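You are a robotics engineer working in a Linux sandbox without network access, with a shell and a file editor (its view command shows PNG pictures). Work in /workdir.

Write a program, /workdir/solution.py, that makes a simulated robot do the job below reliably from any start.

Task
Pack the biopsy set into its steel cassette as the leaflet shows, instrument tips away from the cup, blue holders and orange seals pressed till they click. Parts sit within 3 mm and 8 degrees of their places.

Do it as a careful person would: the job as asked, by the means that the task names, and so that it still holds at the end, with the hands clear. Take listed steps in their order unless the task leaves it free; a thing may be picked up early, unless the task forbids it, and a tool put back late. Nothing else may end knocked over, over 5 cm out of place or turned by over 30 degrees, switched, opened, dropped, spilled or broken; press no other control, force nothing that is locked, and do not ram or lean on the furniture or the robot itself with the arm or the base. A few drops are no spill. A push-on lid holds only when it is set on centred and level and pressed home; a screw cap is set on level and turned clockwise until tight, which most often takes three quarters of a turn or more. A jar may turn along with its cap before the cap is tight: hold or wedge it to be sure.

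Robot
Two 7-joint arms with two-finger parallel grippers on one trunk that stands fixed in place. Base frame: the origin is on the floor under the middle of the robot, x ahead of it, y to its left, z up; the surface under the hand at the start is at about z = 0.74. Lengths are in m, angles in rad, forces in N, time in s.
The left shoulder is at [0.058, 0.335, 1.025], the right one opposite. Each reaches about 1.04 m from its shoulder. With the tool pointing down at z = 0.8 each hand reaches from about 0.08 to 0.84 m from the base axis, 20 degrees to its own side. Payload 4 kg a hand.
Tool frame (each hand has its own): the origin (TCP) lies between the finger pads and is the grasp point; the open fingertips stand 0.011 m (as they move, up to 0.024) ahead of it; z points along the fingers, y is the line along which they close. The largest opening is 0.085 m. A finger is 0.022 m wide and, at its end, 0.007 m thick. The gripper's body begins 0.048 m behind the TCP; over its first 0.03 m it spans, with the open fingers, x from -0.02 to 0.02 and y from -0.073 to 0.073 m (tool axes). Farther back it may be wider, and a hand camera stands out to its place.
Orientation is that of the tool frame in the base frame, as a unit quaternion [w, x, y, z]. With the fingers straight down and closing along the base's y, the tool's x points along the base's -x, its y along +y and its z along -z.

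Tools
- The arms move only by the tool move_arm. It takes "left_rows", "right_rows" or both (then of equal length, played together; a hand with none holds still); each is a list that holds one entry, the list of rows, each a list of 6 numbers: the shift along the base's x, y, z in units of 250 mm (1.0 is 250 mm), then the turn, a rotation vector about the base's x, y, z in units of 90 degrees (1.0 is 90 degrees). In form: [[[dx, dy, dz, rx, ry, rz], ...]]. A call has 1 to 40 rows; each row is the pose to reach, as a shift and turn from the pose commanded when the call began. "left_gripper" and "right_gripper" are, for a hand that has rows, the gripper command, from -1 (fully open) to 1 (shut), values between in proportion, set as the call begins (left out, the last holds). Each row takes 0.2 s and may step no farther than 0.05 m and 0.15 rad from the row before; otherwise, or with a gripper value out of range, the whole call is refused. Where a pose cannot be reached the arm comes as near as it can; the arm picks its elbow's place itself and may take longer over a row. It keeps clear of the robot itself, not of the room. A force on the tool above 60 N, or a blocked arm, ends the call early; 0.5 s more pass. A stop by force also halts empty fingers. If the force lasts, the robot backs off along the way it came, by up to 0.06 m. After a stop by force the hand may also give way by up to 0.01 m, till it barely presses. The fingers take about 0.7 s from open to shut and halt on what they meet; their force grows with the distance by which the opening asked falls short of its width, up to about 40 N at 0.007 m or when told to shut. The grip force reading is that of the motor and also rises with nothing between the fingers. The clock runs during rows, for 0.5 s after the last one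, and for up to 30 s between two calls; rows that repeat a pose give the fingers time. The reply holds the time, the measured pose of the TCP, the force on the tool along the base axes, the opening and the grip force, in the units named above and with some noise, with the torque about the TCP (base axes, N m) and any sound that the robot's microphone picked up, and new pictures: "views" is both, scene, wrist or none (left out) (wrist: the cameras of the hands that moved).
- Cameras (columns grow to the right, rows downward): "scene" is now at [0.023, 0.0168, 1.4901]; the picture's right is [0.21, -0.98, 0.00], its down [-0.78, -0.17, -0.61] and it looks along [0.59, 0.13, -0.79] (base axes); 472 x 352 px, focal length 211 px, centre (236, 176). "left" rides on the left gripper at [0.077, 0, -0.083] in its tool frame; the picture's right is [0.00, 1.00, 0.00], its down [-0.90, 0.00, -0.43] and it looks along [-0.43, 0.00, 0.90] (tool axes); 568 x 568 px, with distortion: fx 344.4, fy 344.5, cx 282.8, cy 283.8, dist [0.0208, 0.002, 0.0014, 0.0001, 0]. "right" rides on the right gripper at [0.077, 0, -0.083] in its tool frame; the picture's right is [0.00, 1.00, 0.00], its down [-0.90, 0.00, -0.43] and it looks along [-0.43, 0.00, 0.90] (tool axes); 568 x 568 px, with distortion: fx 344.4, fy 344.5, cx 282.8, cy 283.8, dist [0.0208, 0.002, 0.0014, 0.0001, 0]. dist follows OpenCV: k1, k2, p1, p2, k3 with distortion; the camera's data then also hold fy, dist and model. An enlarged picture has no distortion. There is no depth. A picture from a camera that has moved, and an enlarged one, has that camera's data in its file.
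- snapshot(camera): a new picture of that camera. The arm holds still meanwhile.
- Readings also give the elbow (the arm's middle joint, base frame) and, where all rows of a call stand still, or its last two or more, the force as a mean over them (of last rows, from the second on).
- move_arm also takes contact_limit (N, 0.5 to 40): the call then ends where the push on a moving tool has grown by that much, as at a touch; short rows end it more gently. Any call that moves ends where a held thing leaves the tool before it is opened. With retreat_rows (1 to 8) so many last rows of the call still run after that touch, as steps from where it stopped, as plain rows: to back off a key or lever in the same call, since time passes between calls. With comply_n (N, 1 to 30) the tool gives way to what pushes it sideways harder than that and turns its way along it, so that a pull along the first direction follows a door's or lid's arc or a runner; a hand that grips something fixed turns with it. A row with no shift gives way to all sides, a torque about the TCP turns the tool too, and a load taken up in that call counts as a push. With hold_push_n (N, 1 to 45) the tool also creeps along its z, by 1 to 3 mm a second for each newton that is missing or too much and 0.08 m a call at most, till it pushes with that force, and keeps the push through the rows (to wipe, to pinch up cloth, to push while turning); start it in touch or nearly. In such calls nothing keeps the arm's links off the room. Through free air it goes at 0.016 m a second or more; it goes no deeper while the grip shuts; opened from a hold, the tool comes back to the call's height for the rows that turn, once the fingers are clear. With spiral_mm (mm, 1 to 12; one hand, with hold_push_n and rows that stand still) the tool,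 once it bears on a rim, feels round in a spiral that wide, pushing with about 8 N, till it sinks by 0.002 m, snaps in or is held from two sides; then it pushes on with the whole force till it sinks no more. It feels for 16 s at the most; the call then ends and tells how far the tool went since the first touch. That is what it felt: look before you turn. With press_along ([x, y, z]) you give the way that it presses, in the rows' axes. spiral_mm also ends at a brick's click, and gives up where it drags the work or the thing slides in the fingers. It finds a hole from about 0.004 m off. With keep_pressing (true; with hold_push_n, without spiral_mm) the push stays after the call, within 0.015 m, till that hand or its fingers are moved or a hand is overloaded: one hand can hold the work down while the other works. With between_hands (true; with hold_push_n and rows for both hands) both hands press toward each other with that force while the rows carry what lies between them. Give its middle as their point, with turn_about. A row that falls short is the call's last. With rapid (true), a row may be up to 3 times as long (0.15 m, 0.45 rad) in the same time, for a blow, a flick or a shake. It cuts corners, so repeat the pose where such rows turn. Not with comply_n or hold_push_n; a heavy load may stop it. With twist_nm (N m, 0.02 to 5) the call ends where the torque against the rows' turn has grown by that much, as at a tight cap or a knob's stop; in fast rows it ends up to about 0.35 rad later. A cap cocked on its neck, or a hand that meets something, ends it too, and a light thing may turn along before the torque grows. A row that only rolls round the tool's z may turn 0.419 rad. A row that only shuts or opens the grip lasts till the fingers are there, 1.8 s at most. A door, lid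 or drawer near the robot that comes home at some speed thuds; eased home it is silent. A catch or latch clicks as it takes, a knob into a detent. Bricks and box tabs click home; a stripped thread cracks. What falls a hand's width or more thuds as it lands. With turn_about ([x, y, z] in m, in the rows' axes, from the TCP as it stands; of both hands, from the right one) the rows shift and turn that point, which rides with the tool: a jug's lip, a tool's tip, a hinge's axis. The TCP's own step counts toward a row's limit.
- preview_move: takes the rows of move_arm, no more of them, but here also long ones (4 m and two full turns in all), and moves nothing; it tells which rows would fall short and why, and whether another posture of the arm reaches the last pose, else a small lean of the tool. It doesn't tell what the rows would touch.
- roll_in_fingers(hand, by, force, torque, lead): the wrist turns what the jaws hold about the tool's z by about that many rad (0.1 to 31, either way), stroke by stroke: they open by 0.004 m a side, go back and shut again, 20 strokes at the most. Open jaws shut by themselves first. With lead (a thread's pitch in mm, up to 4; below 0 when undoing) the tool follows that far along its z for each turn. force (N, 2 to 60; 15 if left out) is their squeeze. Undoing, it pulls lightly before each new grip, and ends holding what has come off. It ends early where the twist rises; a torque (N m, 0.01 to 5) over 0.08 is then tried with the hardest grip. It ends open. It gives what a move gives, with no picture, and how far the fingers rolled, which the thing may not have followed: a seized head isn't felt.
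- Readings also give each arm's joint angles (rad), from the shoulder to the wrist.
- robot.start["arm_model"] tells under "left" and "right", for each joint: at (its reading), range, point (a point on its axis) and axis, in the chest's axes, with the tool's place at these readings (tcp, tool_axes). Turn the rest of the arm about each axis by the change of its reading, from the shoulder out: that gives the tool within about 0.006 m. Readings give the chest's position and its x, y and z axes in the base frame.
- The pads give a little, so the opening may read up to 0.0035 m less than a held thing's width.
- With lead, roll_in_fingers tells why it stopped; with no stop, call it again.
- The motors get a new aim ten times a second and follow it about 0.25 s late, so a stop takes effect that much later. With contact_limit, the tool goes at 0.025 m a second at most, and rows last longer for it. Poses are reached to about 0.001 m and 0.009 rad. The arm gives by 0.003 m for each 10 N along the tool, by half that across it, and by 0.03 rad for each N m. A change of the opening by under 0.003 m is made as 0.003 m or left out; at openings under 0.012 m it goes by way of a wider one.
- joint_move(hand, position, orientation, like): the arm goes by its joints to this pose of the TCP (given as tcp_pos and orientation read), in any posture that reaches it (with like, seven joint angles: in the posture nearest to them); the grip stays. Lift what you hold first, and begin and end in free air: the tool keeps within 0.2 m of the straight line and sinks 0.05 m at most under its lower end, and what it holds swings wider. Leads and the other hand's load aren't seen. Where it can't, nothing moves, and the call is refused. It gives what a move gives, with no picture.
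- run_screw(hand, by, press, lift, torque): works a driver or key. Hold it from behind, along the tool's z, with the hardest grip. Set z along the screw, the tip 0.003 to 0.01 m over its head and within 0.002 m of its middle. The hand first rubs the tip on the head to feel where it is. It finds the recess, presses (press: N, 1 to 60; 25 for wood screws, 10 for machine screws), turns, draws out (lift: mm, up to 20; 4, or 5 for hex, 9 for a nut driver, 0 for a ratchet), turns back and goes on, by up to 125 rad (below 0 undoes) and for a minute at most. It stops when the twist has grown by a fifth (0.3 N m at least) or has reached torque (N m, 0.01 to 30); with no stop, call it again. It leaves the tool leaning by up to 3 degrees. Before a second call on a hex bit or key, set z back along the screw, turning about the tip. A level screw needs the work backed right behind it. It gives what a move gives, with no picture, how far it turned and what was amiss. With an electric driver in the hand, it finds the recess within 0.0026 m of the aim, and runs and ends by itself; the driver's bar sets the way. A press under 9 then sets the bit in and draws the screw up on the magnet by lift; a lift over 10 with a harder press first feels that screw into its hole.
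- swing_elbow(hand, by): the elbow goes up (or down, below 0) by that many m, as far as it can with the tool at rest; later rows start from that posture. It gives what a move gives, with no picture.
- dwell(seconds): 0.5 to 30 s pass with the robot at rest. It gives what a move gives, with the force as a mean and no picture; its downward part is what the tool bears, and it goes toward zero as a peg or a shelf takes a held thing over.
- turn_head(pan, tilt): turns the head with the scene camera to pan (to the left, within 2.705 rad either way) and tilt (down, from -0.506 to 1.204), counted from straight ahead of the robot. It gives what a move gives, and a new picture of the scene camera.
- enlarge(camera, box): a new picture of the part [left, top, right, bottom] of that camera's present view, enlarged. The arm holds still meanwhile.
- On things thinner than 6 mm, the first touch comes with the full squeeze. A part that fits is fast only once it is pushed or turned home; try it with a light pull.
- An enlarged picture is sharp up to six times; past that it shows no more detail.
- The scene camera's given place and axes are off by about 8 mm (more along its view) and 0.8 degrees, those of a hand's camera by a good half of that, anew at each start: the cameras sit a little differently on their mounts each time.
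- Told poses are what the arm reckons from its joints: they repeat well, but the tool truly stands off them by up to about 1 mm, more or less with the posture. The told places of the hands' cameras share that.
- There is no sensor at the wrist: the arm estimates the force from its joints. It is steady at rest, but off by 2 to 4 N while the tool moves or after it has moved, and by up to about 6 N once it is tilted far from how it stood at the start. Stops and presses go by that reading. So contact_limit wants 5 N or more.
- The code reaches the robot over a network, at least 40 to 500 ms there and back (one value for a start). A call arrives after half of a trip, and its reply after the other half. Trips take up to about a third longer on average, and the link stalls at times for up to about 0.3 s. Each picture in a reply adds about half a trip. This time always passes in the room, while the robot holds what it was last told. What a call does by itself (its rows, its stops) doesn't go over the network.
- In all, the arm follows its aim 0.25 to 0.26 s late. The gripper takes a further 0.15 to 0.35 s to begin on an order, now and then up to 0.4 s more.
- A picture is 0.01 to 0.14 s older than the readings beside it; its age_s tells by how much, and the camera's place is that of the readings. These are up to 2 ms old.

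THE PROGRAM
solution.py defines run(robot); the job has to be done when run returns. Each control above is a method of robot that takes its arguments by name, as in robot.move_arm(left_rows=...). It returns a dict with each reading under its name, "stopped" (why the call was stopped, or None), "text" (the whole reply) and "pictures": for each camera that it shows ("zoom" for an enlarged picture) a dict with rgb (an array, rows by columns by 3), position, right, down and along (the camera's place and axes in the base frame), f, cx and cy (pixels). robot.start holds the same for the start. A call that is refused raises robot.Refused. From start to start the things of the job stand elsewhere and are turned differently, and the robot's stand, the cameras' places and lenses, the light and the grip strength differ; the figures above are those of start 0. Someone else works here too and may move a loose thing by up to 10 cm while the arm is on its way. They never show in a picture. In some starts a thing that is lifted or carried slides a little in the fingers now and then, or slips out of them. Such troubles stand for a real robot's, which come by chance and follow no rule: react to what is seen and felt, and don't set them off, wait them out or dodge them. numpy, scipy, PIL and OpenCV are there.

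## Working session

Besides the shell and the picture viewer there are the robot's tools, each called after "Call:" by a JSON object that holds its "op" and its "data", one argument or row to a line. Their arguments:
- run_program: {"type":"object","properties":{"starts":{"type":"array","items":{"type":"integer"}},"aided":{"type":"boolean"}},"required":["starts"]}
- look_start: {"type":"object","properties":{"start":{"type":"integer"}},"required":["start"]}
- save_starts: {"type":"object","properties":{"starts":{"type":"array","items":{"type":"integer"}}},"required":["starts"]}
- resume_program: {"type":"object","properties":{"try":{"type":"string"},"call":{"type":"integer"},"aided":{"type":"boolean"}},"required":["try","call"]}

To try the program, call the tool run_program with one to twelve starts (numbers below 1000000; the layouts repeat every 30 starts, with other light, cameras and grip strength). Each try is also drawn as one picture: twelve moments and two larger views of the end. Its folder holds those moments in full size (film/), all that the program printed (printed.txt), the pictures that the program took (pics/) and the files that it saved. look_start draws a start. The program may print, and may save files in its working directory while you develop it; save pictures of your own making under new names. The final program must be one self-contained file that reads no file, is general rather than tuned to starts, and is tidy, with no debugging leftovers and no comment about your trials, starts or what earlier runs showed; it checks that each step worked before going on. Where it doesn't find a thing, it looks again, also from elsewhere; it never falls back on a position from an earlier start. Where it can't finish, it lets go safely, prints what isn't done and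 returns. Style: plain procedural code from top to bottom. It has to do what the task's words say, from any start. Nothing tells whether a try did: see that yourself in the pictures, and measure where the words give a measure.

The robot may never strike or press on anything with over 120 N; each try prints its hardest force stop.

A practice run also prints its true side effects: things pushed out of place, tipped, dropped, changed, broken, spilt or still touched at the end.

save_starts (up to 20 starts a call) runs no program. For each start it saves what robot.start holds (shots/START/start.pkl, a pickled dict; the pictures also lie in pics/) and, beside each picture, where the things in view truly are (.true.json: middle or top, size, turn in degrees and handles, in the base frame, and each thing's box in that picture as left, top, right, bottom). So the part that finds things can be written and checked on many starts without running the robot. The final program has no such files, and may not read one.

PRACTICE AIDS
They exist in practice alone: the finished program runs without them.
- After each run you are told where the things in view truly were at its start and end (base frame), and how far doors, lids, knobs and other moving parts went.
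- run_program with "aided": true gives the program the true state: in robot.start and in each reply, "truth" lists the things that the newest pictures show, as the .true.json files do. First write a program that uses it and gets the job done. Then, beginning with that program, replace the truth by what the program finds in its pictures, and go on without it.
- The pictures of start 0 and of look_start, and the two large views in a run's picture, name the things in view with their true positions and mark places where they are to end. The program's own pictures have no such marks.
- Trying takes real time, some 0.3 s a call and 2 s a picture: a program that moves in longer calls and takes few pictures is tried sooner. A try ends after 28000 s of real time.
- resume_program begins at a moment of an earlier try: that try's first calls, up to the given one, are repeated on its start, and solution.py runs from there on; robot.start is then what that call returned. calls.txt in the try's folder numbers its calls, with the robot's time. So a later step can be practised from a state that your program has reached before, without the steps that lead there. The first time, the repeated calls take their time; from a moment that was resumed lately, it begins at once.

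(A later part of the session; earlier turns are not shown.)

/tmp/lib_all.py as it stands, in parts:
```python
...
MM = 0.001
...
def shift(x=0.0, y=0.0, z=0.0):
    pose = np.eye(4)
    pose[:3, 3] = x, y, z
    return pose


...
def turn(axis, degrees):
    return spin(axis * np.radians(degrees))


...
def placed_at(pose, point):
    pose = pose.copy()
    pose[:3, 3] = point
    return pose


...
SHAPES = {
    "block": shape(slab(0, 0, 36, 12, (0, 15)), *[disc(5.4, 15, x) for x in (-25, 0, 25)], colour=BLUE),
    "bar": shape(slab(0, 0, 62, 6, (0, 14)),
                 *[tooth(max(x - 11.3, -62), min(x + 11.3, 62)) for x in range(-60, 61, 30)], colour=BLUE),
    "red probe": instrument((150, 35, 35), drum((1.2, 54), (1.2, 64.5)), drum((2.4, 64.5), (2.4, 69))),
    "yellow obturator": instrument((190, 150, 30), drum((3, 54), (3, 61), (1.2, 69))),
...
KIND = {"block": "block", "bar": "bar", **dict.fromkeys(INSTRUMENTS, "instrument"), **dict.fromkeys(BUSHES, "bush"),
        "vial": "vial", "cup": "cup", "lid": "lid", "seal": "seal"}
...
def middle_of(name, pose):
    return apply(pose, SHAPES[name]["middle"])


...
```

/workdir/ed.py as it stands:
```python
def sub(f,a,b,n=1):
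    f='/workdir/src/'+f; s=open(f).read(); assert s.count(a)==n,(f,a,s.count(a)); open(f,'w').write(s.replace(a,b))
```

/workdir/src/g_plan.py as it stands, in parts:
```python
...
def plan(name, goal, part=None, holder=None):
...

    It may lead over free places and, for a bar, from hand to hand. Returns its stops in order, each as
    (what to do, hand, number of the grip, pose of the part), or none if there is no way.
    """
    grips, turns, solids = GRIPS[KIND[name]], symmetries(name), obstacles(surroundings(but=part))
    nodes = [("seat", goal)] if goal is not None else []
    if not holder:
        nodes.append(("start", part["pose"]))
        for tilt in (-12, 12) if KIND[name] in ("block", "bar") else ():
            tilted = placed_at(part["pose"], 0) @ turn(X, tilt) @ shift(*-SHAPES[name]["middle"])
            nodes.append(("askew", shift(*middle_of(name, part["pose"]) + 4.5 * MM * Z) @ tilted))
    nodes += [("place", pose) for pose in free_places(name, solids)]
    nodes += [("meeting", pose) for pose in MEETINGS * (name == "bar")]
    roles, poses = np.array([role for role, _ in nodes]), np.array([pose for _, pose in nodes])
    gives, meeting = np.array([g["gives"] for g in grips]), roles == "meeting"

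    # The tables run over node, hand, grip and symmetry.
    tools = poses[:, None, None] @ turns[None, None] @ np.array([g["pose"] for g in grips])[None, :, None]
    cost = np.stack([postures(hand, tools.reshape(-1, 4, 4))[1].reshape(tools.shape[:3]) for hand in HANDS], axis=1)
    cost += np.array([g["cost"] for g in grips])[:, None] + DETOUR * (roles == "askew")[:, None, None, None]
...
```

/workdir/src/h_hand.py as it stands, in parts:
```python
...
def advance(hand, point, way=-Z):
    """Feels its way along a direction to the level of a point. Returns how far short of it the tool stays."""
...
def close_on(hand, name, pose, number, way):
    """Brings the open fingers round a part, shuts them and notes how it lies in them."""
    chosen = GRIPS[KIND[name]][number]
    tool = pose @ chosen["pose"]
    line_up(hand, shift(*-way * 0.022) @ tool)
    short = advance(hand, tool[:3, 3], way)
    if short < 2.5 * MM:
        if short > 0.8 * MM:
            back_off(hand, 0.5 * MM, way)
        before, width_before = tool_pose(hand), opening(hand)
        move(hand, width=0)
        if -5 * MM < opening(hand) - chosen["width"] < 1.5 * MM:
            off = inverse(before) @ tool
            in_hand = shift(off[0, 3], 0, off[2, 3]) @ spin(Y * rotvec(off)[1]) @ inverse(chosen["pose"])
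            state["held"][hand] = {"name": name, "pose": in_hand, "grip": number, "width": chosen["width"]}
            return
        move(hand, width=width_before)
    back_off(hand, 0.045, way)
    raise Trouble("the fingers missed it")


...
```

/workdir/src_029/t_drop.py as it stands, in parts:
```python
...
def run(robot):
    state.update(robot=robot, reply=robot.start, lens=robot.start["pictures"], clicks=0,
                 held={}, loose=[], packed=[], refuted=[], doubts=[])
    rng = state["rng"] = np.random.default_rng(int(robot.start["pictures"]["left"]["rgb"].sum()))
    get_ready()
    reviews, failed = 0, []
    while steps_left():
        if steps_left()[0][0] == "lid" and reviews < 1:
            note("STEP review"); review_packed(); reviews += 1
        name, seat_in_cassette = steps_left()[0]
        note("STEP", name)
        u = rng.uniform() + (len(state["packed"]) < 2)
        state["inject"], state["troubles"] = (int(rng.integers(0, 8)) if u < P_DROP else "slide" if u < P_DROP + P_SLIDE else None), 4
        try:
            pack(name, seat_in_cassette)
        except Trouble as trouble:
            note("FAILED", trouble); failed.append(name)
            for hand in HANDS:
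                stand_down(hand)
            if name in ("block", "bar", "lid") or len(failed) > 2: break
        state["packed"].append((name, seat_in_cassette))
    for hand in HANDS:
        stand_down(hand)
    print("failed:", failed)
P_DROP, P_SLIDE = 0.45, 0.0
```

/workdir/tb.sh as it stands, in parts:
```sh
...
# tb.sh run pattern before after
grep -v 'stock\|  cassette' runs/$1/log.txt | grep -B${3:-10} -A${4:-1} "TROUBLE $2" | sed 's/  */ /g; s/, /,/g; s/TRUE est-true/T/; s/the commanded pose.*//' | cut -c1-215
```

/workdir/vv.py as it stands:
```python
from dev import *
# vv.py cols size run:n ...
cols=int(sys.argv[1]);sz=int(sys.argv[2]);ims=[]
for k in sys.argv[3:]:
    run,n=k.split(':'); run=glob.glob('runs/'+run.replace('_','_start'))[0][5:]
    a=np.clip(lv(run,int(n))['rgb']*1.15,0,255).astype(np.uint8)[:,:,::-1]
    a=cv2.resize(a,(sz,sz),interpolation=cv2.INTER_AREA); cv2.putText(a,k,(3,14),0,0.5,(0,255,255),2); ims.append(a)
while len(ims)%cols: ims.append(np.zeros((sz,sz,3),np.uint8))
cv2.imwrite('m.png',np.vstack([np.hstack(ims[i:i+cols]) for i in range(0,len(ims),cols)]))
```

```bash
cd /workdir && cat > e.py <<'EOF'
from ed import sub
sub('g_plan.py','''        for tilt in (-12, 12) if KIND[name] in ("block", "bar") else ():
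            tilted = placed_at(part["pose"], 0) @ turn(X, tilt) @ shift(*-SHAPES[name]["middle"])
            nodes.append(("askew", shift(*middle_of(name, part["pose"]) + 4.5 * MM * Z) @ tilted))
''','''        pivot = middle_of(name, part["pose"]) + 4.5 * MM * Z * (abs(part["pose"][2, 2]) < 0.7)
        for tilt in (-12, 12) if KIND[name] in ("block", "bar") else ():
            nodes.append(("askew", placed_at(part["pose"], pivot) @ turn(X, tilt) @ shift(*-SHAPES[name]["middle"])))
''')
sub('h_hand.py','''    short = advance(hand, tool[:3, 3], way)
    if short < 2.5 * MM:
''','''    short = advance(hand, tool[:3, 3], way)
    if short > 2.5 * MM:  # The force reading drifts, so a first touch may be a false one.
        short = advance(hand, tool[:3, 3], way)
    if short < 2.5 * MM:
''')
sub('t_drop.py','P_DROP, P_SLIDE = 0.45, 0.0','P_DROP, P_SLIDE = 0.35, 0.1')
sub('t_drop.py','int(rng.integers(0, 8))','int(rng.integers(0, 14))')
EOF
python3 e.py && ./build.sh t_drop.py
```

```text
1819 solution.py
```

Call:
{"op": "run_program", "data": {
  "starts": [157,158,159,160,161,162,163,164,165,166],
  "aided": true
}}

```text
start 157: the program ran to its end; ended at 1225 s after 744 calls; force stops 0; side effects: none; picture: runs/032_start157/film.png
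truly, at the start (base frame, m): ball probe middle [0.568, 0.304, 0.765], turned 180.0 degrees; blunt obturator middle [0.568, 0.372, 0.765], turned 180.0 degrees; tissue tamper middle [0.568, 0.27, 0.765], turned 180.0 degrees; depth gauge middle [0.567, 0.339, 0.765], turned -180.0 degrees; white guide bush middle [0.66, -0.125, 0.762], turned -90.0 degrees; black guide bush middle [0.66, -0.165, 0.762], turned -90.0 degrees; pink guide bush middle [0.897, -0.194, 0.754], turned -115.0 degrees; small steel cup middle [0.789, -0.245, 0.754], turned 119.0 degrees; steam indicator vial middle [0.693, -0.294, 0.756], turned -24.0 degrees; cassette lid middle [0.552, 0.1, 0.766], turned -90.0 degrees; notched silicone bar middle [0.72, 0.418, 0.751], turned 90.0 degrees; notched silicone bar middle [0.725, 0.3, 0.759], turned -90.0 degrees; silicone guide block middle [0.745, -0.155, 0.755], turned -90.0 degrees; tamper seal middle [0.523, -0.177, 0.756], turned -159.0 degrees; tamper seal middle [0.71, -0.12, 0.756], turned 83.0 degrees; biopsy set board middle [0.635, 0.1, 0.755], turned -90.0 degrees
truly, at the end (base frame, m): ball probe middle [0.67, 0.143, 0.769], turned -90.0 degrees; blunt obturator middle [0.699, 0.144, 0.769], turned -90.0 degrees; tissue tamper middle [0.73, 0.144, 0.769], turned -90.0 degrees; depth gauge middle [0.759, 0.142, 0.769], turned -90.0 degrees; white guide bush middle [0.665, 0.014, 0.771], turned -113.0 degrees; pink guide bush middle [0.715, 0.014, 0.771], turned -113.0 degrees; small steel cup middle [0.756, 0.026, 0.766], turned 90.0 degrees; steam indicator vial middle [0.695, 0.05, 0.768], turned 23.0 degrees; cassette lid middle [0.714, 0.1, 0.798], turned -90.0 degrees; notched silicone bar middle [0.715, 0.094, 0.764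], turned -90.0 degrees; notched silicone bar middle [0.715, 0.178, 0.764], turned -90.0 degrees; silicone guide block middle [0.69, 0.014, 0.76], turned -90.0 degrees; tamper seal middle [0.714, -0.03, 0.8], turned -141.0 degrees; tamper seal middle [0.715, 0.23, 0.8], turned 68.0 degrees
Mishap with the green tamper: it slipped out of the fingers
Mishap with the red probe: it has slid in the fingers
Mishap with the lid: it slipped out of the fingers
failed: []

start 158: the program ran to its end; ended at 3631 s after 1780 calls; force stops 0; side effects: none; picture: runs/032_start158/film.png
truly, at the start (base frame, m): ball probe middle [0.568, 0.204, 0.765], turned 180.0 degrees; blunt obturator middle [0.568, 0.272, 0.765], turned 180.0 degrees; tissue tamper middle [0.568, 0.17, 0.765], turned 180.0 degrees; depth gauge middle [0.567, 0.239, 0.765], turned -180.0 degrees; white guide bush middle [0.66, -0.225, 0.762], turned -90.0 degrees; black guide bush middle [0.677, -0.286, 0.762], turned 125.0 degrees; pink guide bush middle [0.499, -0.32, 0.754], turned -31.0 degrees; small steel cup middle [0.709, -0.388, 0.754], turned 168.0 degrees; steam indicator vial middle [0.833, -0.303, 0.756], turned -50.0 degrees; cassette lid middle [0.552, 0.0, 0.766], turned -90.0 degrees; notched silicone bar middle [0.751, 0.213, 0.754], turned -107.0 degrees; notched silicone bar middle [0.711, 0.37, 0.746], turned 25.0 degrees; silicone guide block middle [0.739, -0.231, 0.755], turned -94.0 degrees; tamper seal middle [0.447, -0.132, 0.748], turned 15.0 degrees; tamper seal middle [0.499, -0.277, 0.756], turned -155.0 degrees; biopsy set board middle [0.635, 0.0, 0.755], turned -90.0 degrees
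truly, at the end (base frame, m): ball probe middle [0.746, -0.207, 0.754], turned -135.0 degrees; blunt obturator middle [0.702, 0.046, 0.769], turned -90.0 degrees; tissue tamper middle [0.674, 0.082, 0.78], turned -101.0 degrees; depth gauge middle [0.762, 0.047, 0.769], turned -90.0 degrees; small steel cup middle [0.759, -0.072, 0.766], turned 175.0 degrees; cassette lid middle [0.554, 0.002, 0.766], turned -90.0 degrees; notched silicone bar middle [0.717, -0.003, 0.764], turned 90.0 degrees; notched silicone bar middle [0.717, 0.081, 0.764], turned 90.0 degrees; tamper seal middle [0.447, -0.132, 0.748], turned 15.0 degrees; tamper seal middle [0.501, -0.275, 0.756], turned -155.0 degrees
Mishap with the bar: it has slid in the fingers
Mishap with the purple gauge: it has slid in the fingers
Mishap with the green tamper: it slipped out of the fingers
Mishap with the green tamper: it is nowhere to be seen
Mishap with the green tamper: it is nowhere to be seen
Mishap with the green tamper: it is nowhere to be seen
Mishap with the green tamper: it is nowhere to be seen
Mishap with the green tamper: it is nowhere to be seen
Mishap with the red probe: it slipped out of the fingers
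Mishap with the red probe: it does not go in
Mishap with the red probe: it does not go in
Mishap with the red probe: it does not go in
Mishap with the red probe: it does not go in
Mishap with the red probe: it does not go in
Mishap with the black bush: it slipped out of the fingers
Mishap with the cup: it slipped out of the fingers
Mishap with the green tamper: it is nowhere to be seen
Mishap with the green tamper: it is nowhere to be seen
Mishap with the green tamper: it is nowhere to be seen
Mishap with the green tamper: it is nowhere to be seen
Mishap with the green tamper: it is nowhere to be seen
Mishap with the green tamper: it is nowhere to be seen
failed: ['green tamper', 'red probe', 'green tamper']

start 159: the program ran to its end; ended at 1807 s after 999 calls; force stops 0; side effects: none; picture: runs/032_start159/film.png
truly, at the start (base frame, m): ball probe middle [0.568, 0.154, 0.765], turned 180.0 degrees; blunt obturator middle [0.568, 0.222, 0.765], turned 180.0 degrees; tissue tamper middle [0.568, 0.12, 0.765], turned 180.0 degrees; depth gauge middle [0.567, 0.189, 0.765], turned -180.0 degrees; white guide bush middle [0.66, -0.275, 0.762], turned -90.0 degrees; black guide bush middle [0.71, -0.358, 0.746], turned 179.0 degrees; pink guide bush middle [0.721, -0.253, 0.762], turned -134.0 degrees; small steel cup middle [0.635, -0.377, 0.754], turned 14.0 degrees; steam indicator vial middle [0.59, -0.318, 0.764], turned 150.0 degrees; cassette lid middle [0.552, -0.05, 0.766], turned -90.0 degrees; notched silicone bar middle [0.716, 0.231, 0.754], turned 99.0 degrees; notched silicone bar middle [0.517, 0.333, 0.746], turned 37.0 degrees; silicone guide block middle [0.745, -0.305, 0.755], turned -90.0 degrees; tamper seal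 middle [0.927, -0.269, 0.748], turned -123.0 degrees; biopsy set board middle [0.635, -0.05, 0.755], turned -90.0 degrees; instrument cassette middle [0.715, -0.05, 0.775], turned -90.0 degrees
truly, at the end (base frame, m): ball probe middle [0.67, -0.004, 0.769], turned -91.0 degrees; blunt obturator middle [0.7, -0.007, 0.769], turned -90.0 degrees; tissue tamper middle [0.731, -0.006, 0.769], turned -91.0 degrees; depth gauge middle [0.761, -0.006, 0.769], turned -90.0 degrees; white guide bush middle [0.666, -0.135, 0.771], turned -92.0 degrees; black guide bush middle [0.69, -0.136, 0.771], turned -7.0 degrees; pink guide bush middle [0.716, -0.136, 0.771], turned -120.0 degrees; small steel cup middle [0.757, -0.124, 0.766], turned 75.0 degrees; steam indicator vial middle [0.695, -0.1, 0.768], turned 151.0 degrees; cassette lid middle [0.716, -0.05, 0.798], turned -90.0 degrees; notched silicone bar middle [0.715, 0.028, 0.764], turned -90.0 degrees; notched silicone bar middle [0.715, -0.056, 0.764], turned -90.0 degrees; silicone guide block middle [0.69, -0.136, 0.76], turned -90.0 degrees; tamper seal middle [0.714, -0.18, 0.8], turned 17.0 degrees
Mishap with the bar: it slipped out of the fingers
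Mishap with the red probe: it slipped out of the fingers
Mishap with the red probe: it is not in its place
Mishap with the black bush: it slipped out of the fingers
Mishap with the vial: it slipped out of the fingers
Mishap with the lid: it has slid in the fingers
Mishap with the lid: it is no longer there
Mishap with the seal: it has slid in the fingers
failed: []

start 160: the program ran to its end; ended at 1696 s after 938 calls; force stops 0; side effects: none; picture: runs/032_start160/film.png
truly, at the start (base frame, m): ball probe middle [0.568, 0.154, 0.765], turned 180.0 degrees; blunt obturator middle [0.568, 0.222, 0.765], turned 180.0 degrees; tissue tamper middle [0.568, 0.12, 0.765], turned 180.0 degrees; depth gauge middle [0.567, 0.189, 0.765], turned -180.0 degrees; white guide bush middle [0.67, -0.357, 0.746], turned 172.0 degrees; black guide bush middle [0.739, -0.349, 0.754], turned 119.0 degrees; pink guide bush middle [0.449, -0.098, 0.754], turned -158.0 degrees; small steel cup middle [0.554, -0.385, 0.754], turned -64.0 degrees; steam indicator vial middle [0.5, -0.375, 0.756], turned -141.0 degrees; cassette lid middle [0.552, -0.05, 0.766], turned -90.0 degrees; notched silicone bar middle [0.794, 0.212, 0.754], turned -54.0 degrees; notched silicone bar middle [0.632, 0.283, 0.746], turned 104.0 degrees; silicone guide block middle [0.722, -0.273, 0.755], turned -36.0 degrees; tamper seal middle [0.785, -0.23, 0.756], turned 170.0 degrees; tamper seal middle [0.432, -0.209, 0.748], turned 27.0 degrees; biopsy set board middle [0.635, -0.05, 0.755], turned -90.0 degrees
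truly, at the end (base frame, m): ball probe middle [0.67, -0.007, 0.769], turned -90.0 degrees; blunt obturator middle [0.7, -0.007, 0.769], turned -90.0 degrees; tissue tamper middle [0.73, -0.006, 0.769], turned -91.0 degrees; depth gauge middle [0.76, -0.007, 0.769], turned -90.0 degrees; white guide bush middle [0.665, -0.136, 0.771], turned -25.0 degrees; black guide bush middle [0.691, -0.136, 0.771], turned 129.0 degrees; pink guide bush middle [0.715, -0.136, 0.771], turned 158.0 degrees; small steel cup middle [0.756, -0.124, 0.766], turned -109.0 degrees; steam indicator vial middle [0.694, -0.1, 0.768], turned 175.0 degrees; cassette lid middle [0.715, -0.05, 0.798], turned -90.0 degrees; notched silicone bar middle [0.714, -0.056, 0.764], turned 90.0 degrees; notched silicone bar middle [0.715, 0.028, 0.764], turned 90.0 degrees; silicone guide block middle [0.69, -0.136, 0.76], turned -90.0 degrees; tamper seal middle [0.714, -0.18, 0.8], turned -139.0 degrees
Mishap with the purple gauge: it slipped out of the fingers
Mishap with the green tamper: it slipped out of the fingers
Mishap with the red probe: it slipped out of the fingers
Mishap with the pink bush: it has slid in the fingers
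Mishap with the seal: it slipped out of the fingers
Mishap with the seal: it has slid in the fingers
Mishap with the seal: it is no longer there
failed: []

start 161: the program ran to its end; ended at 1922 s after 995 calls; force stops 0; side effects: none; picture: runs/032_start161/film.png
truly, at the start (base frame, m): ball probe middle [0.518, 0.204, 0.765], turned 180.0 degrees; blunt obturator middle [0.518, 0.272, 0.765], turned 180.0 degrees; tissue tamper middle [0.518, 0.17, 0.765], turned 180.0 degrees; depth gauge middle [0.517, 0.239, 0.765], turned -180.0 degrees; white guide bush middle [0.699, -0.296, 0.754], turned -116.0 degrees; black guide bush middle [0.655, -0.307, 0.746], turned -13.0 degrees; pink guide bush middle [0.705, -0.171, 0.762], turned -41.0 degrees; small steel cup middle [0.581, -0.271, 0.762], turned -2.0 degrees; steam indicator vial middle [0.48, -0.323, 0.756], turned 107.0 degrees; cassette lid middle [0.502, 0.0, 0.766], turned -90.0 degrees; notched silicone bar middle [0.576, 0.394, 0.746], turned 118.0 degrees; notched silicone bar middle [0.393, 0.131, 0.746], turned -2.0 degrees; silicone guide block middle [0.695, -0.255, 0.755], turned -90.0 degrees; tamper seal middle [0.663, -0.33, 0.748], turned 91.0 degrees; tamper seal middle [0.792, -0.224, 0.748], turned -4.0 degrees; biopsy set board middle [0.585, 0.0, 0.755], turned -90.0 degrees
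truly, at the end (base frame, m): ball probe middle [0.622, 0.042, 0.769], turned -90.0 degrees; blunt obturator middle [0.651, 0.043, 0.769], turned -90.0 degrees; tissue tamper middle [0.68, 0.043, 0.769], turned -90.0 degrees; depth gauge middle [0.71, 0.028, 0.769], turned 90.0 degrees; white guide bush middle [0.617, -0.086, 0.771], turned -112.0 degrees; black guide bush middle [0.642, -0.086, 0.771], turned -4.0 degrees; pink guide bush middle [0.667, -0.086, 0.771], turned -50.0 degrees; small steel cup middle [0.708, -0.074, 0.766], turned -33.0 degrees; steam indicator vial middle [0.646, -0.05, 0.768], turned 62.0 degrees; cassette lid middle [0.666, 0.0, 0.798], turned -90.0 degrees; notched silicone bar middle [0.666, -0.006, 0.764], turned 90.0 degrees; notched silicone bar middle [0.666, 0.078, 0.764], turned 90.0 degrees; silicone guide block middle [0.642, -0.086, 0.76], turned -90.0 degrees; tamper seal middle [0.666, -0.13, 0.8], turned 108.0 degrees
Mishap with the bar: it slipped out of the fingers
Mishap with the bar: it slipped out of the fingers
Mishap with the bar: it slipped out of the fingers
Mishap with the bar: it is no longer there
Mishap with the purple gauge: it slipped out of the fingers
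Mishap with the red probe: it slipped out of the fingers
Mishap with the vial: it has slid in the fingers
Mishap with the cup: it has slid in the fingers
Mishap with the seal: it slipped out of the fingers
failed: []

start 162: the program ran to its end; ended at 1805 s after 904 calls; force stops 0; side effects: none; picture: runs/032_start162/film.png
truly, at the start (base frame, m): ball probe middle [0.517, 0.104, 0.765], turned 180.0 degrees; blunt obturator middle [0.517, 0.172, 0.765], turned -180.0 degrees; tissue tamper middle [0.517, 0.07, 0.765], turned -180.0 degrees; depth gauge middle [0.517, 0.139, 0.765], turned 180.0 degrees; white guide bush middle [0.638, -0.324, 0.762], turned 105.0 degrees; black guide bush middle [0.619, -0.383, 0.762], turned 6.0 degrees; pink guide bush middle [0.398, -0.115, 0.754], turned 41.0 degrees; small steel cup middle [0.696, -0.406, 0.758], turned 116.0 degrees; steam indicator vial middle [0.48, -0.385, 0.764], turned -125.0 degrees; cassette lid middle [0.502, -0.1, 0.766], turned -90.0 degrees; notched silicone bar middle [0.449, 0.254, 0.746], turned 62.0 degrees; notched silicone bar middle [0.704, 0.208, 0.752], turned 90.0 degrees; silicone guide block middle [0.695, -0.355, 0.755], turned -90.0 degrees; tamper seal middle [0.805, -0.392, 0.748], turned -107.0 degrees; tamper seal middle [0.5, -0.43, 0.748], turned -158.0 degrees; biopsy set board middle [0.585, -0.1, 0.755], turned -90.0 degrees
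truly, at the end (base frame, m): ball probe middle [0.62, -0.056, 0.769], turned -91.0 degrees; blunt obturator middle [0.65, -0.057, 0.769], turned -90.0 degrees; tissue tamper middle [0.68, -0.057, 0.769], turned -90.0 degrees; depth gauge middle [0.711, -0.057, 0.769], turned -90.0 degrees; white guide bush middle [0.616, -0.186, 0.772], turned 111.0 degrees; black guide bush middle [0.641, -0.186, 0.771], turned -52.0 degrees; pink guide bush middle [0.666, -0.187, 0.771], turned -54.0 degrees; small steel cup middle [0.707, -0.175, 0.766], turned 134.0 degrees; steam indicator vial middle [0.644, -0.15, 0.768], turned 174.0 degrees; cassette lid middle [0.665, -0.1, 0.798], turned -90.0 degrees; notched silicone bar middle [0.665, -0.106, 0.764], turned 90.0 degrees; notched silicone bar middle [0.665, -0.022, 0.764], turned 90.0 degrees; silicone guide block middle [0.64, -0.186, 0.76], turned -90.0 degrees; tamper seal middle [0.664, -0.23, 0.8], turned -51.0 degrees
Mishap with the bar: it slipped out of the fingers
Mishap with the purple gauge: it slipped out of the fingers
Mishap with the yellow obturator: it slipped out of the fingers
Mishap with the red probe: it slipped out of the fingers
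Mishap with the red probe: it slipped out of the fingers
Mishap with the black bush: it slipped out of the fingers
Mishap with the cup: it slipped out of the fingers
Mishap with the lid: it slipped out of the fingers
Mishap with the seal: it slipped out of the fingers
failed: []

start 163: the program ran to its end; ended at 3293 s after 1460 calls; force stops 0; side effects: none; picture: runs/032_start163/film.png
truly, at the start (base frame, m): ball probe middle [0.568, 0.154, 0.765], turned 180.0 degrees; blunt obturator middle [0.568, 0.222, 0.765], turned 180.0 degrees; tissue tamper middle [0.568, 0.12, 0.765], turned 180.0 degrees; depth gauge middle [0.567, 0.189, 0.765], turned -180.0 degrees; white guide bush middle [0.66, -0.275, 0.762], turned -90.0 degrees; black guide bush middle [0.66, -0.315, 0.762], turned -90.0 degrees; pink guide bush middle [0.503, -0.384, 0.754], turned -177.0 degrees; small steel cup middle [0.467, -0.337, 0.762], turned -90.0 degrees; steam indicator vial middle [0.542, -0.384, 0.756], turned -107.0 degrees; cassette lid middle [0.552, -0.05, 0.766], turned -90.0 degrees; notched silicone bar middle [0.714, 0.288, 0.746], turned 88.0 degrees; notched silicone bar middle [0.737, 0.163, 0.754], turned -95.0 degrees; silicone guide block middle [0.724, -0.329, 0.755], turned -128.0 degrees; tamper seal middle [0.432, 0.003, 0.748], turned 140.0 degrees; tamper seal middle [0.622, -0.33, 0.756], turned -115.0 degrees; biopsy set board middle [0.635, -0.05, 0.755], turned -90.0 degrees
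truly, at the end (base frame, m): ball probe middle [0.67, -0.004, 0.769], turned -90.0 degrees; blunt obturator middle [0.7, -0.007, 0.769], turned -90.0 degrees; tissue tamper middle [0.73, -0.006, 0.769], turned -90.0 degrees; depth gauge middle [0.76, -0.006, 0.769], turned -90.0 degrees; white guide bush middle [0.666, -0.136, 0.771], turned -90.0 degrees; black guide bush middle [0.691, -0.136, 0.771], turned -75.0 degrees; pink guide bush middle [0.715, -0.136, 0.771], turned 129.0 degrees; small steel cup middle [0.757, -0.128, 0.773], turned -152.0 degrees; steam indicator vial middle [0.695, -0.099, 0.768], turned -151.0 degrees; cassette lid middle [0.715, -0.05, 0.801], turned -90.0 degrees; notched silicone bar middle [0.715, 0.028, 0.764], turned -90.0 degrees; notched silicone bar middle [0.715, -0.056, 0.764], turned 90.0 degrees; silicone guide block middle [0.69, -0.136, 0.76], turned -90.0 degrees; tamper seal middle [0.432, 0.003, 0.748], turned 140.0 degrees
Mishap with the green tamper: it slipped out of the fingers
Mishap with the red probe: it has slid in the fingers
Mishap with the black bush: it slipped out of the fingers
Mishap with the cup: it slipped out of the fingers
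Mishap with the cup: the fingers missed it
Mishap with the cup: it is nowhere to be seen
Mishap with the cup: the fingers missed it
Mishap with the cup: it is nowhere to be seen
Mishap with the cup: the fingers missed it
Mishap with the cup: it is nowhere to be seen
Mishap with the cup: the fingers missed it
Mishap with the cup: it is nowhere to be seen
Mishap with the cup: the fingers missed it
Mishap with the cup: it is nowhere to be seen
Mishap with the cup: the fingers missed it
Mishap with the lid: it is not in its place
Mishap with the lid: it is not in its place
Mishap with the lid: it is not in its place
Mishap with the lid: it is not in its place
Mishap with the lid: it is not in its place
Mishap with the lid: it is not in its place
failed: ['cup', 'cup', 'lid']

start 164: the program ran to its end; ended at 1600 s after 841 calls; force stops 0; side effects: none; picture: runs/032_start164/film.png
truly, at the start (base frame, m): ball probe middle [0.468, 0.254, 0.765], turned 180.0 degrees; blunt obturator middle [0.468, 0.322, 0.765], turned 180.0 degrees; tissue tamper middle [0.468, 0.22, 0.765], turned 180.0 degrees; depth gauge middle [0.467, 0.289, 0.765], turned -180.0 degrees; white guide bush middle [0.579, -0.184, 0.762], turned -122.0 degrees; black guide bush middle [0.56, -0.215, 0.762], turned -90.0 degrees; pink guide bush middle [0.625, -0.299, 0.754], turned -141.0 degrees; small steel cup middle [0.678, -0.301, 0.754], turned -44.0 degrees; steam indicator vial middle [0.561, -0.333, 0.756], turned 92.0 degrees; cassette lid middle [0.452, 0.05, 0.766], turned -90.0 degrees; notched silicone bar middle [0.607, 0.386, 0.75], turned 69.0 degrees; notched silicone bar middle [0.625, 0.25, 0.759], turned -90.0 degrees; silicone guide block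 middle [0.645, -0.205, 0.755], turned -90.0 degrees; tamper seal middle [0.333, -0.046, 0.748], turned 42.0 degrees; tamper seal middle [0.505, -0.21, 0.756], turned 160.0 degrees; biopsy set board middle [0.535, 0.05, 0.755], turned -90.0 degrees
truly, at the end (base frame, m): ball probe middle [0.57, 0.095, 0.769], turned -90.0 degrees; blunt obturator middle [0.6, 0.093, 0.769], turned -90.0 degrees; tissue tamper middle [0.63, 0.093, 0.769], turned -91.0 degrees; depth gauge middle [0.66, 0.093, 0.769], turned -90.0 degrees; white guide bush middle [0.565, -0.036, 0.771], turned -141.0 degrees; black guide bush middle [0.58, -0.047, 0.772], turned -172.0 degrees; pink guide bush middle [0.615, -0.037, 0.771], turned -140.0 degrees; small steel cup middle [0.657, -0.024, 0.766], turned -60.0 degrees; steam indicator vial middle [0.595, -0.001, 0.768], turned 171.0 degrees; cassette lid middle [0.614, 0.05, 0.798], turned -91.0 degrees; notched silicone bar middle [0.616, 0.127, 0.764], turned 89.0 degrees; notched silicone bar middle [0.615, 0.043, 0.764], turned -90.0 degrees; silicone guide block middle [0.59, -0.036, 0.76], turned -90.0 degrees; tamper seal middle [0.616, 0.179, 0.8], turned -16.0 degrees; tamper seal middle [0.614, -0.08, 0.8], turned 132.0 degrees
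Mishap with the purple gauge: it slipped out of the fingers
Mishap with the green tamper: it slipped out of the fingers
Mishap with the yellow obturator: it slipped out of the fingers
Mishap with the red probe: it slipped out of the fingers
Mishap with the red probe: it slipped out of the fingers
Mishap with the white bush: it slipped out of the fingers
Mishap with the black bush: it slipped out of the fingers
Mishap with the black bush: no grip reaches it
Mishap with the black bush: no grip reaches it
Mishap with the black bush: no grip reaches it
Mishap with the black bush: no grip reaches it
Mishap with the black bush: no grip reaches it
Mishap with the vial: it slipped out of the fingers
Mishap with the seal: it slipped out of the fingers
failed: ['black bush']

start 165: the program ran to its end; ended at 3977 s after 1925 calls; force stops 0; side effects: set yellow on the floor; picture: runs/032_start165/film.png
truly, at the start (base frame, m): ball probe middle [0.518, 0.204, 0.765], turned 180.0 degrees; blunt obturator middle [0.518, 0.272, 0.765], turned 180.0 degrees; tissue tamper middle [0.518, 0.17, 0.765], turned 180.0 degrees; depth gauge middle [0.517, 0.239, 0.765], turned -180.0 degrees; white guide bush middle [0.713, -0.339, 0.754], turned -69.0 degrees; black guide bush middle [0.674, -0.244, 0.762], turned -149.0 degrees; pink guide bush middle [0.781, -0.212, 0.746], turned -93.0 degrees; small steel cup middle [0.583, -0.383, 0.754], turned -42.0 degrees; steam indicator vial middle [0.485, -0.331, 0.756], turned 98.0 degrees; cassette lid middle [0.502, 0.0, 0.766], turned -90.0 degrees; notched silicone bar middle [0.707, 0.291, 0.754], turned 79.0 degrees; notched silicone bar middle [0.639, 0.408, 0.746], turned -119.0 degrees; silicone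 guide block middle [0.723, -0.274, 0.755], turned -17.0 degrees; tamper seal middle [0.427, -0.337, 0.748], turned -145.0 degrees; tamper seal middle [0.631, -0.167, 0.756], turned 58.0 degrees; biopsy set board middle [0.585, 0.0, 0.755], turned -90.0 degrees
truly, at the end (base frame, m): ball probe middle [0.62, 0.044, 0.769], turned -90.0 degrees; blunt obturator middle [-0.292, -0.008, 0.006], turned -40.0 degrees; tissue tamper middle [0.68, 0.044, 0.769], turned -91.0 degrees; depth gauge middle [0.71, 0.044, 0.769], turned -91.0 degrees; white guide bush middle [0.616, -0.085, 0.771], turned -68.0 degrees; black guide bush middle [0.641, -0.086, 0.771], turned 98.0 degrees; pink guide bush middle [0.665, -0.085, 0.771], turned 82.0 degrees; small steel cup middle [0.707, -0.074, 0.766], turned -59.0 degrees; steam indicator vial middle [0.645, -0.05, 0.768], turned 36.0 degrees; cassette lid middle [0.666, 0.0, 0.798], turned -90.0 degrees; notched silicone bar middle [0.665, 0.078, 0.764], turned 90.0 degrees; notched silicone bar middle [0.665, -0.006, 0.764], turned -90.0 degrees; silicone guide block middle [0.64, -0.086, 0.76], turned -91.0 degrees; tamper seal middle [0.664, -0.13, 0.8], turned 61.0 degrees
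Mishap with the bar: it slipped out of the fingers
Mishap with the purple gauge: it slipped out of the fingers
Mishap with the yellow obturator: it slipped out of the fingers
Mishap with the yellow obturator: it is nowhere to be seen
Mishap with the yellow obturator: it is nowhere to be seen
Mishap with the yellow obturator: it is nowhere to be seen
Mishap with the yellow obturator: it is nowhere to be seen
Mishap with the yellow obturator: it is nowhere to be seen
Mishap with the black bush: it slipped out of the fingers
Mishap with the black bush: it slipped out of the fingers
Mishap with the pink bush: it slipped out of the fingers
Mishap with the cup: it has slid in the fingers
Mishap with the yellow obturator: it is nowhere to be seen
Mishap with the yellow obturator: it is nowhere to be seen
Mishap with the yellow obturator: it is nowhere to be seen
Mishap with the yellow obturator: it is nowhere to be seen
Mishap with the yellow obturator: it is nowhere to be seen
Mishap with the yellow obturator: it is nowhere to be seen
Mishap with the lid: it slipped out of the fingers
Mishap with the seal: it has slid in the fingers
Mishap with the seal: it has slid in the fingers
failed: ['yellow obturator', 'yellow obturator']

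start 166: the program ran to its end; ended at 3351 s after 1660 calls; force stops 0; side effects: set yellow on the floor; picture: runs/032_start166/film.png
truly, at the start (base frame, m): ball probe middle [0.518, 0.254, 0.765], turned 180.0 degrees; blunt obturator middle [0.518, 0.322, 0.765], turned 180.0 degrees; tissue tamper middle [0.518, 0.22, 0.765], turned 180.0 degrees; depth gauge middle [0.517, 0.289, 0.765], turned -180.0 degrees; white guide bush middle [0.61, -0.175, 0.762], turned -90.0 degrees; black guide bush middle [0.61, -0.215, 0.762], turned -90.0 degrees; pink guide bush middle [0.396, -0.224, 0.754], turned -109.0 degrees; small steel cup middle [0.527, -0.309, 0.754], turned -82.0 degrees; steam indicator vial middle [0.599, -0.277, 0.756], turned 13.0 degrees; cassette lid middle [0.502, 0.05, 0.766], turned -90.0 degrees; notched silicone bar middle [0.736, 0.332, 0.754], turned 85.0 degrees; notched silicone bar middle [0.608, 0.415, 0.746], turned 74.0 degrees; silicone guide block middle [0.695, -0.205, 0.755], turned -90.0 degrees; tamper seal middle [0.803, -0.201, 0.748], turned -63.0 degrees; tamper seal middle [0.802, -0.298, 0.748], turned -28.0 degrees; biopsy set board middle [0.585, 0.05, 0.755], turned -90.0 degrees
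truly, at the end (base frame, m): ball probe middle [0.621, 0.093, 0.769], turned -90.0 degrees; blunt obturator middle [0.197, -0.326, 0.006], turned -1.0 degrees; tissue tamper middle [0.68, 0.094, 0.769], turned -90.0 degrees; depth gauge middle [0.711, 0.093, 0.769], turned -90.0 degrees; white guide bush middle [0.618, -0.036, 0.771], turned -112.0 degrees; black guide bush middle [0.643, -0.036, 0.771], turned -96.0 degrees; pink guide bush middle [0.667, -0.036, 0.771], turned -66.0 degrees; small steel cup middle [0.709, -0.024, 0.766], turned -7.0 degrees; steam indicator vial middle [0.646, 0.0, 0.768], turned 45.0 degrees; cassette lid middle [0.666, 0.049, 0.798], turned -90.0 degrees; notched silicone bar middle [0.666, 0.128, 0.764], turned -90.0 degrees; notched silicone bar middle [0.666, 0.044, 0.764], turned 90.0 degrees; silicone guide block middle [0.642, -0.036, 0.76], turned -90.0 degrees; tamper seal middle [0.666, -0.08, 0.8], turned 38.0 degrees
Mishap with the green tamper: it slipped out of the fingers
Mishap with the yellow obturator: it slipped out of the fingers
Mishap with the yellow obturator: it is nowhere to be seen
Mishap with the yellow obturator: it is nowhere to be seen
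Mishap with the yellow obturator: it is nowhere to be seen
Mishap with the yellow obturator: it is nowhere to be seen
Mishap with the yellow obturator: it is nowhere to be seen
Mishap with the white bush: it has slid in the fingers
Mishap with the yellow obturator: it is nowhere to be seen
Mishap with the yellow obturator: it is nowhere to be seen
Mishap with the yellow obturator: it is nowhere to be seen
Mishap with the yellow obturator: it is nowhere to be seen
Mishap with the yellow obturator: it is nowhere to be seen
Mishap with the yellow obturator: it is nowhere to be seen
Mishap with the lid: it has slid in the fingers
Mishap with the lid: it slipped out of the fingers
Mishap with the seal: it slipped out of the fingers
failed: ['yellow obturator', 'yellow obturator']
```

```bash
cd /workdir; f() { sed -n "/STEP $2/,\$p" runs/032_start$1/log.txt | grep -v 'stock\|  cassette' | grep -m1 -B${3:-3} -A${4:-4} 'INJECT drop' | sed 's/  */ /g; s/, /,/g; s/TRUE est-true/T/; s/the commanded pose.*//; s/stops so far.*//' | cut -c1-200; }; for s in 165 166; do sed -n "/STEP yellow/,\$p" runs/032_start$s/log.txt | grep -m1 plan | cut -c1-220; f $s yellow 2 3;  sed -n "/STEP yellow/,\$p" runs/032_start$s/log.txt | grep -m3 examine | cut -c1-200; done; echo; f 158 green 1 1; sed -n "/STEP green/,\$p" runs/032_start158/log.txt | grep -m12 'examine\|photo' | cut -c1-200; echo; f 161 purple 1 1;  sed -n "/STEP purple/,/STEP green/p" runs/032_start161/log.txt | grep 'examine\|photo\|CHECK\|in hand\|last look' | cut -c1-200
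```

```text
 708.3   105 plan yellow obturator 0.13 3 | take right g18 0.1 [503, 268, 785, 15, -16, -2] | seat right g18 0.1 [646, 30, 790, 1, -24, 91]
 733.5 105 r [503.9,268.0,815.6] [15.1,-15.9,-2.1] err [0.2,0.3,0.4] F [-1.1,0.0,-0.5] w 0.014 38.8
 736.9 105 r [587.4,127.7,826.4] [7.8,-18.8,54.3] err [0.2,-0.5,0.6] F [-0.5,0.7,-0.2] w 0.014 38.5
 736.9 105 INJECT drop 12 23 [592.3,133.5,805.9] [-90.8,-48.6,-97.9]
 738.2 105 r [612.2,86.7,825.1] [5.3,-21.1,70.3] err [-0.1,0.3,-0.7] F [0.4,-1.3,0.9] w 0.0265 0.1
 739.8 105 r [612.4,86.8,825.8] [5.3,-21.0,70.3] err [0.1,0.4,0.0] F [0.5,-0.3,1.0] w 0.0059 37.5
 739.8 105 LOST yellow obturator
 708.3   101 examine yellow obturator 0.68/0 0.68/1 [509.9, 273.3, 765.9] [1.6, 91.3, 1.6] TRUE est-true [-0.6, 1.3, 0.8] yaw -180.0 tilt 15 (est 91.3)
 755.0   107 examine yellow obturator 0.08/0 0.08/1 [617.3, 93.6, 757.8] [0.5, 75.3, -0.4] TRUE est-true [222.5, 636.5, -210.3] yaw 151.0 tilt 103 (est 75.3)
1790.0   416 examine red probe 0.61/0 0.61/1 [510.1, 205.5, 766.2] [-2.2, 89.1, -1.9] TRUE est-true [-0.4, 0.6, 1.3] yaw 180.0 tilt 15 (est 89.1)
 591.1    98 plan yellow obturator 0.12 2 | take right g18 0.1 [503, 317, 785, 15, -16, -2] | seat right g18 0.1 [645, 80, 789, 1, -24, 91]
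 617.7 98 r [503.2,317.8,814.9] [14.9,-15.9,-2.1] err [0.0,0.4,0.3] F [-0.8,0.2,0.4] w 0.0139 36.6
 621.0 98 r [585.5,177.9,824.3] [8.1,-19.1,55.4] err [-1.0,-0.1,-0.6] F [-0.6,0.1,0.7] w 0.0139 36.8
 621.0 98 INJECT drop 12 23 [590.4,184.0,804.6] [-89.7,-49.1,-97.3]
 622.5 98 r [611.2,136.1,825.0] [5.3,-21.4,71.0] err [-0.3,-0.1,0.1] F [0.7,-0.4,1.8] w 0.0264 0.1
 624.0 98 r [611.1,136.5,825.5] [5.4,-21.3,71.0] err [-0.4,0.3,0.6] F [0.6,0.1,2.0] w 0.0059 35.3
 624.0 98 LOST yellow obturator
 591.1    95 examine yellow obturator 0.77/0 0.77/1 [509.5, 322.5, 766.0] [-2.0, 90.1, -2.1] TRUE est-true [-1.0, 0.5, 1.0] yaw -180.0 tilt 15 (est 90.1)
 638.8   101 examine yellow obturator 0.10/0 0.11/1 [616.4, 142.8, 757.2] [-0.7, 73.1, 0.5] TRUE est-true [223.5, 687.9, -213.6] yaw 148.0 tilt 79 (est 73.1)
1644.5   408 examine red probe 0.66/0 0.66/1 [509.6, 254.7, 766.1] [-3.1, 90.0, -3.3] TRUE est-true [-0.9, 0.6, 1.1] yaw 180.0 tilt 15 (est 90.0)

 562.0 96 r [633.6,101.6,839.4] [8.6,-19.5,41.9] err [-0.0,-0.1,-0.8] F [-1.8,2.0,-2.0] w 0.0141 35.8
 562.0 96 INJECT drop 9 21 [639.1,107.1,818.7] [-97.4,-36.9,-105.7]
 563.3 96 r [668.2,75.6,840.4] [5.6,-21.4,60.3] err [0.4,0.8,0.2] F [-0.7,2.4,-0.1] w 0.0255 0.1
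 534.1    91     photo 60 left
 537.4    91     photo 61 left
 537.4    92 examine green tamper 0.63/0 0.63/1 [559.9, 169.8, 764.8] [-3.6, 90.1, -3.5] TRUE est-true [-0.6, -0.2, -0.2] yaw -180.0 tilt 15 (est 90.2)
 553.1    96     photo 62 right
 575.8    96     photo 63 left
 579.2    97     photo 64 left
 579.2    99 examine green tamper 0.09/0 0.09/1 [730.9, 34.8, 776.0] [-43.6, 44.4, 82.1] TRUE est-true [77.9, -64.0, -13.9] yaw -154.0 tilt 158 (est 56.4)
 587.7   102     photo 65 left
 595.6   106     photo 66 left
 599.7   106     photo 67 left
 604.1   106     photo 68 left
 608.3   106     photo 69 left

 760.5 150 r [610.1,127.6,839.7] [3.6,-14.0,50.5] err [0.0,0.7,-0.2] F [0.1,-0.3,-0.5] w 0.0133 35.5 
 760.5 150 INJECT drop 11 23 [614.4,131.3,818.9] [-99.4,-49.6,-97.1]
 762.7 150 r [645.8,91.0,838.8] [4.1,-17.0,65.9] err [0.1,0.9,-1.1] F [-0.7,-0.5,1.1] w 0.0258 0.0 
 725.4   145     photo 72 left
 729.2   145     photo 73 left
 729.2   146 examine purple gauge 0.69/0 0.69/1 [509.9, 239.1, 765.9] [-0.8, 90.0, -0.4] TRUE est-true [0.4, 1.1, 0.9] yaw -180.0 tilt 15 (est 90.0)
 745.4   150     photo 74 right
 745.4   150 last look purple gauge 0.79 0.55 [-0.4, -0.6, -0.0] [0.0, -0.0, -0.1] TRUE est-true [0.2, 0.2, -0.1] yaw -180.0 tilt 15 (est 90.0)
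 776.6   150     photo 75 left
 780.8   150     photo 76 left
 780.8   155 examine purple gauge 0.59/0 0.59/1 [588.1, 159.8, 753.8] [-34.0, 84.2, 36.9] TRUE est-true [0.4, 1.1, -0.0] yaw -134.0 tilt 68 (est 88.7)
 791.5   157     photo 77 left
 795.5   157     photo 78 left
 795.5   162 examine purple gauge 0.57/0 0.57/1 [588.7, 161.0, 750.9] [100.1, 38.8, -98.0] TRUE est-true [-9.5, -8.4, -3.0] yaw -134.0 tilt 68 (est 89.7)
 810.6   167     photo 79 left
 810.6   167 last look purple gauge 0.54 0.59 [0.1, 0.1, -0.0] [-0.0, 0.0, -0.1] TRUE est-true [-9.6, -9.8, 1.2] yaw -134.0 tilt 68 (est 90.0)
 832.0   167     photo 80 left
 832.0   167 in hand purple gauge 0.50 [-1.3, -0.6, 1.5] [0.0, -1.0, 0.0] TRUE est-true [0.6, 16.6, -0.8] yaw 90.0 tilt 53 (est 89.1)
 834.2   167     photo 81 left
 856.6   167     photo 82 left
 860.8   167     photo 83 left
 860.8   168 CHECK purple gauge 0.67 [-0.6, -0.7, -0.4] [-0.0, 0.7, -0.0] TRUE est-true [0.4, 16.1, 0.4] yaw 90.0 tilt 45 (est 90.0)
```

```bash
cd /workdir && sed -n "/STEP green/,/STEP yellow/p" runs/032_start158/log.txt | grep 'examine\|LOST\|TROUBLE\|photo' | sed 's/  */ /g' | cut -c1-150 | awk '/photo/{p=$4;next}{print p,$0}' | head -20; sed -n "/INJECT drop 9 21/,/LOST/p" runs/032_start158/log.txt | cut -c1-200 | head; python3 vv.py 3 450 032_158:63 032_158:64 032_158:65
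```

```text
61  537.4 92 examine green tamper 0.63/0 0.63/1 [559.9, 169.8, 764.8] [-3.6, 90.1, -3.5] TRUE est-true [-0.6, -0.2, -0.2] yaw -180.0 tilt 15 (est 90.2)
62  564.5 96 LOST green tamper
62  564.5 96 TROUBLE green tamper it slipped out of the fingers
64  579.2 99 examine green tamper 0.09/0 0.09/1 [730.9, 34.8, 776.0] [-43.6, 44.4, 82.1] TRUE est-true [77.9, -64.0, -13.9] yaw -154.0 tilt 158 (est 56.4
89  774.2 169 TROUBLE green tamper it is nowhere to be seen
113  967.9 233 TROUBLE green tamper it is nowhere to be seen
137 1166.8 300 TROUBLE green tamper it is nowhere to be seen
161 1360.0 360 TROUBLE green tamper it is nowhere to be seen
185 1556.1 425 TROUBLE green tamper it is nowhere to be seen
268 2690.7 496 examine green tamper 0.07/0 0.09/1 [729.4, 36.9, 775.6] [-64.6, 44.2, 66.7] TRUE est-true [54.8, -37.9, -2.2] yaw -101.0 tilt 29 (est 73.0)
293 2848.9 524 TROUBLE green tamper it is nowhere to be seen
317 3007.4 548 TROUBLE green tamper it is nowhere to be seen
341 3164.9 571 TROUBLE green tamper it is nowhere to be seen
365 3319.1 594 TROUBLE green tamper it is nowhere to be seen
389 3475.0 618 TROUBLE green tamper it is nowhere to be seen
413 3626.6 638 TROUBLE green tamper it is nowhere to be seen
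 562.0    96 INJECT drop 9 21 [639.1, 107.1, 818.7] [-97.4, -36.9, -105.7]
 563.3    96      r [668.2, 75.6, 840.4] [5.6, -21.4, 60.3] err [0.4, 0.8, 0.2] F [-0.7, 2.4, -0.1] w 0.0255 0.1
 564.5    96      r [667.8, 75.3, 839.9] [5.6, -21.3, 60.4] err [0.0, 0.5, -0.3] F [-1.0, 1.8, -0.5] w 0.0 29.4
 564.5    96 LOST green tamper
```

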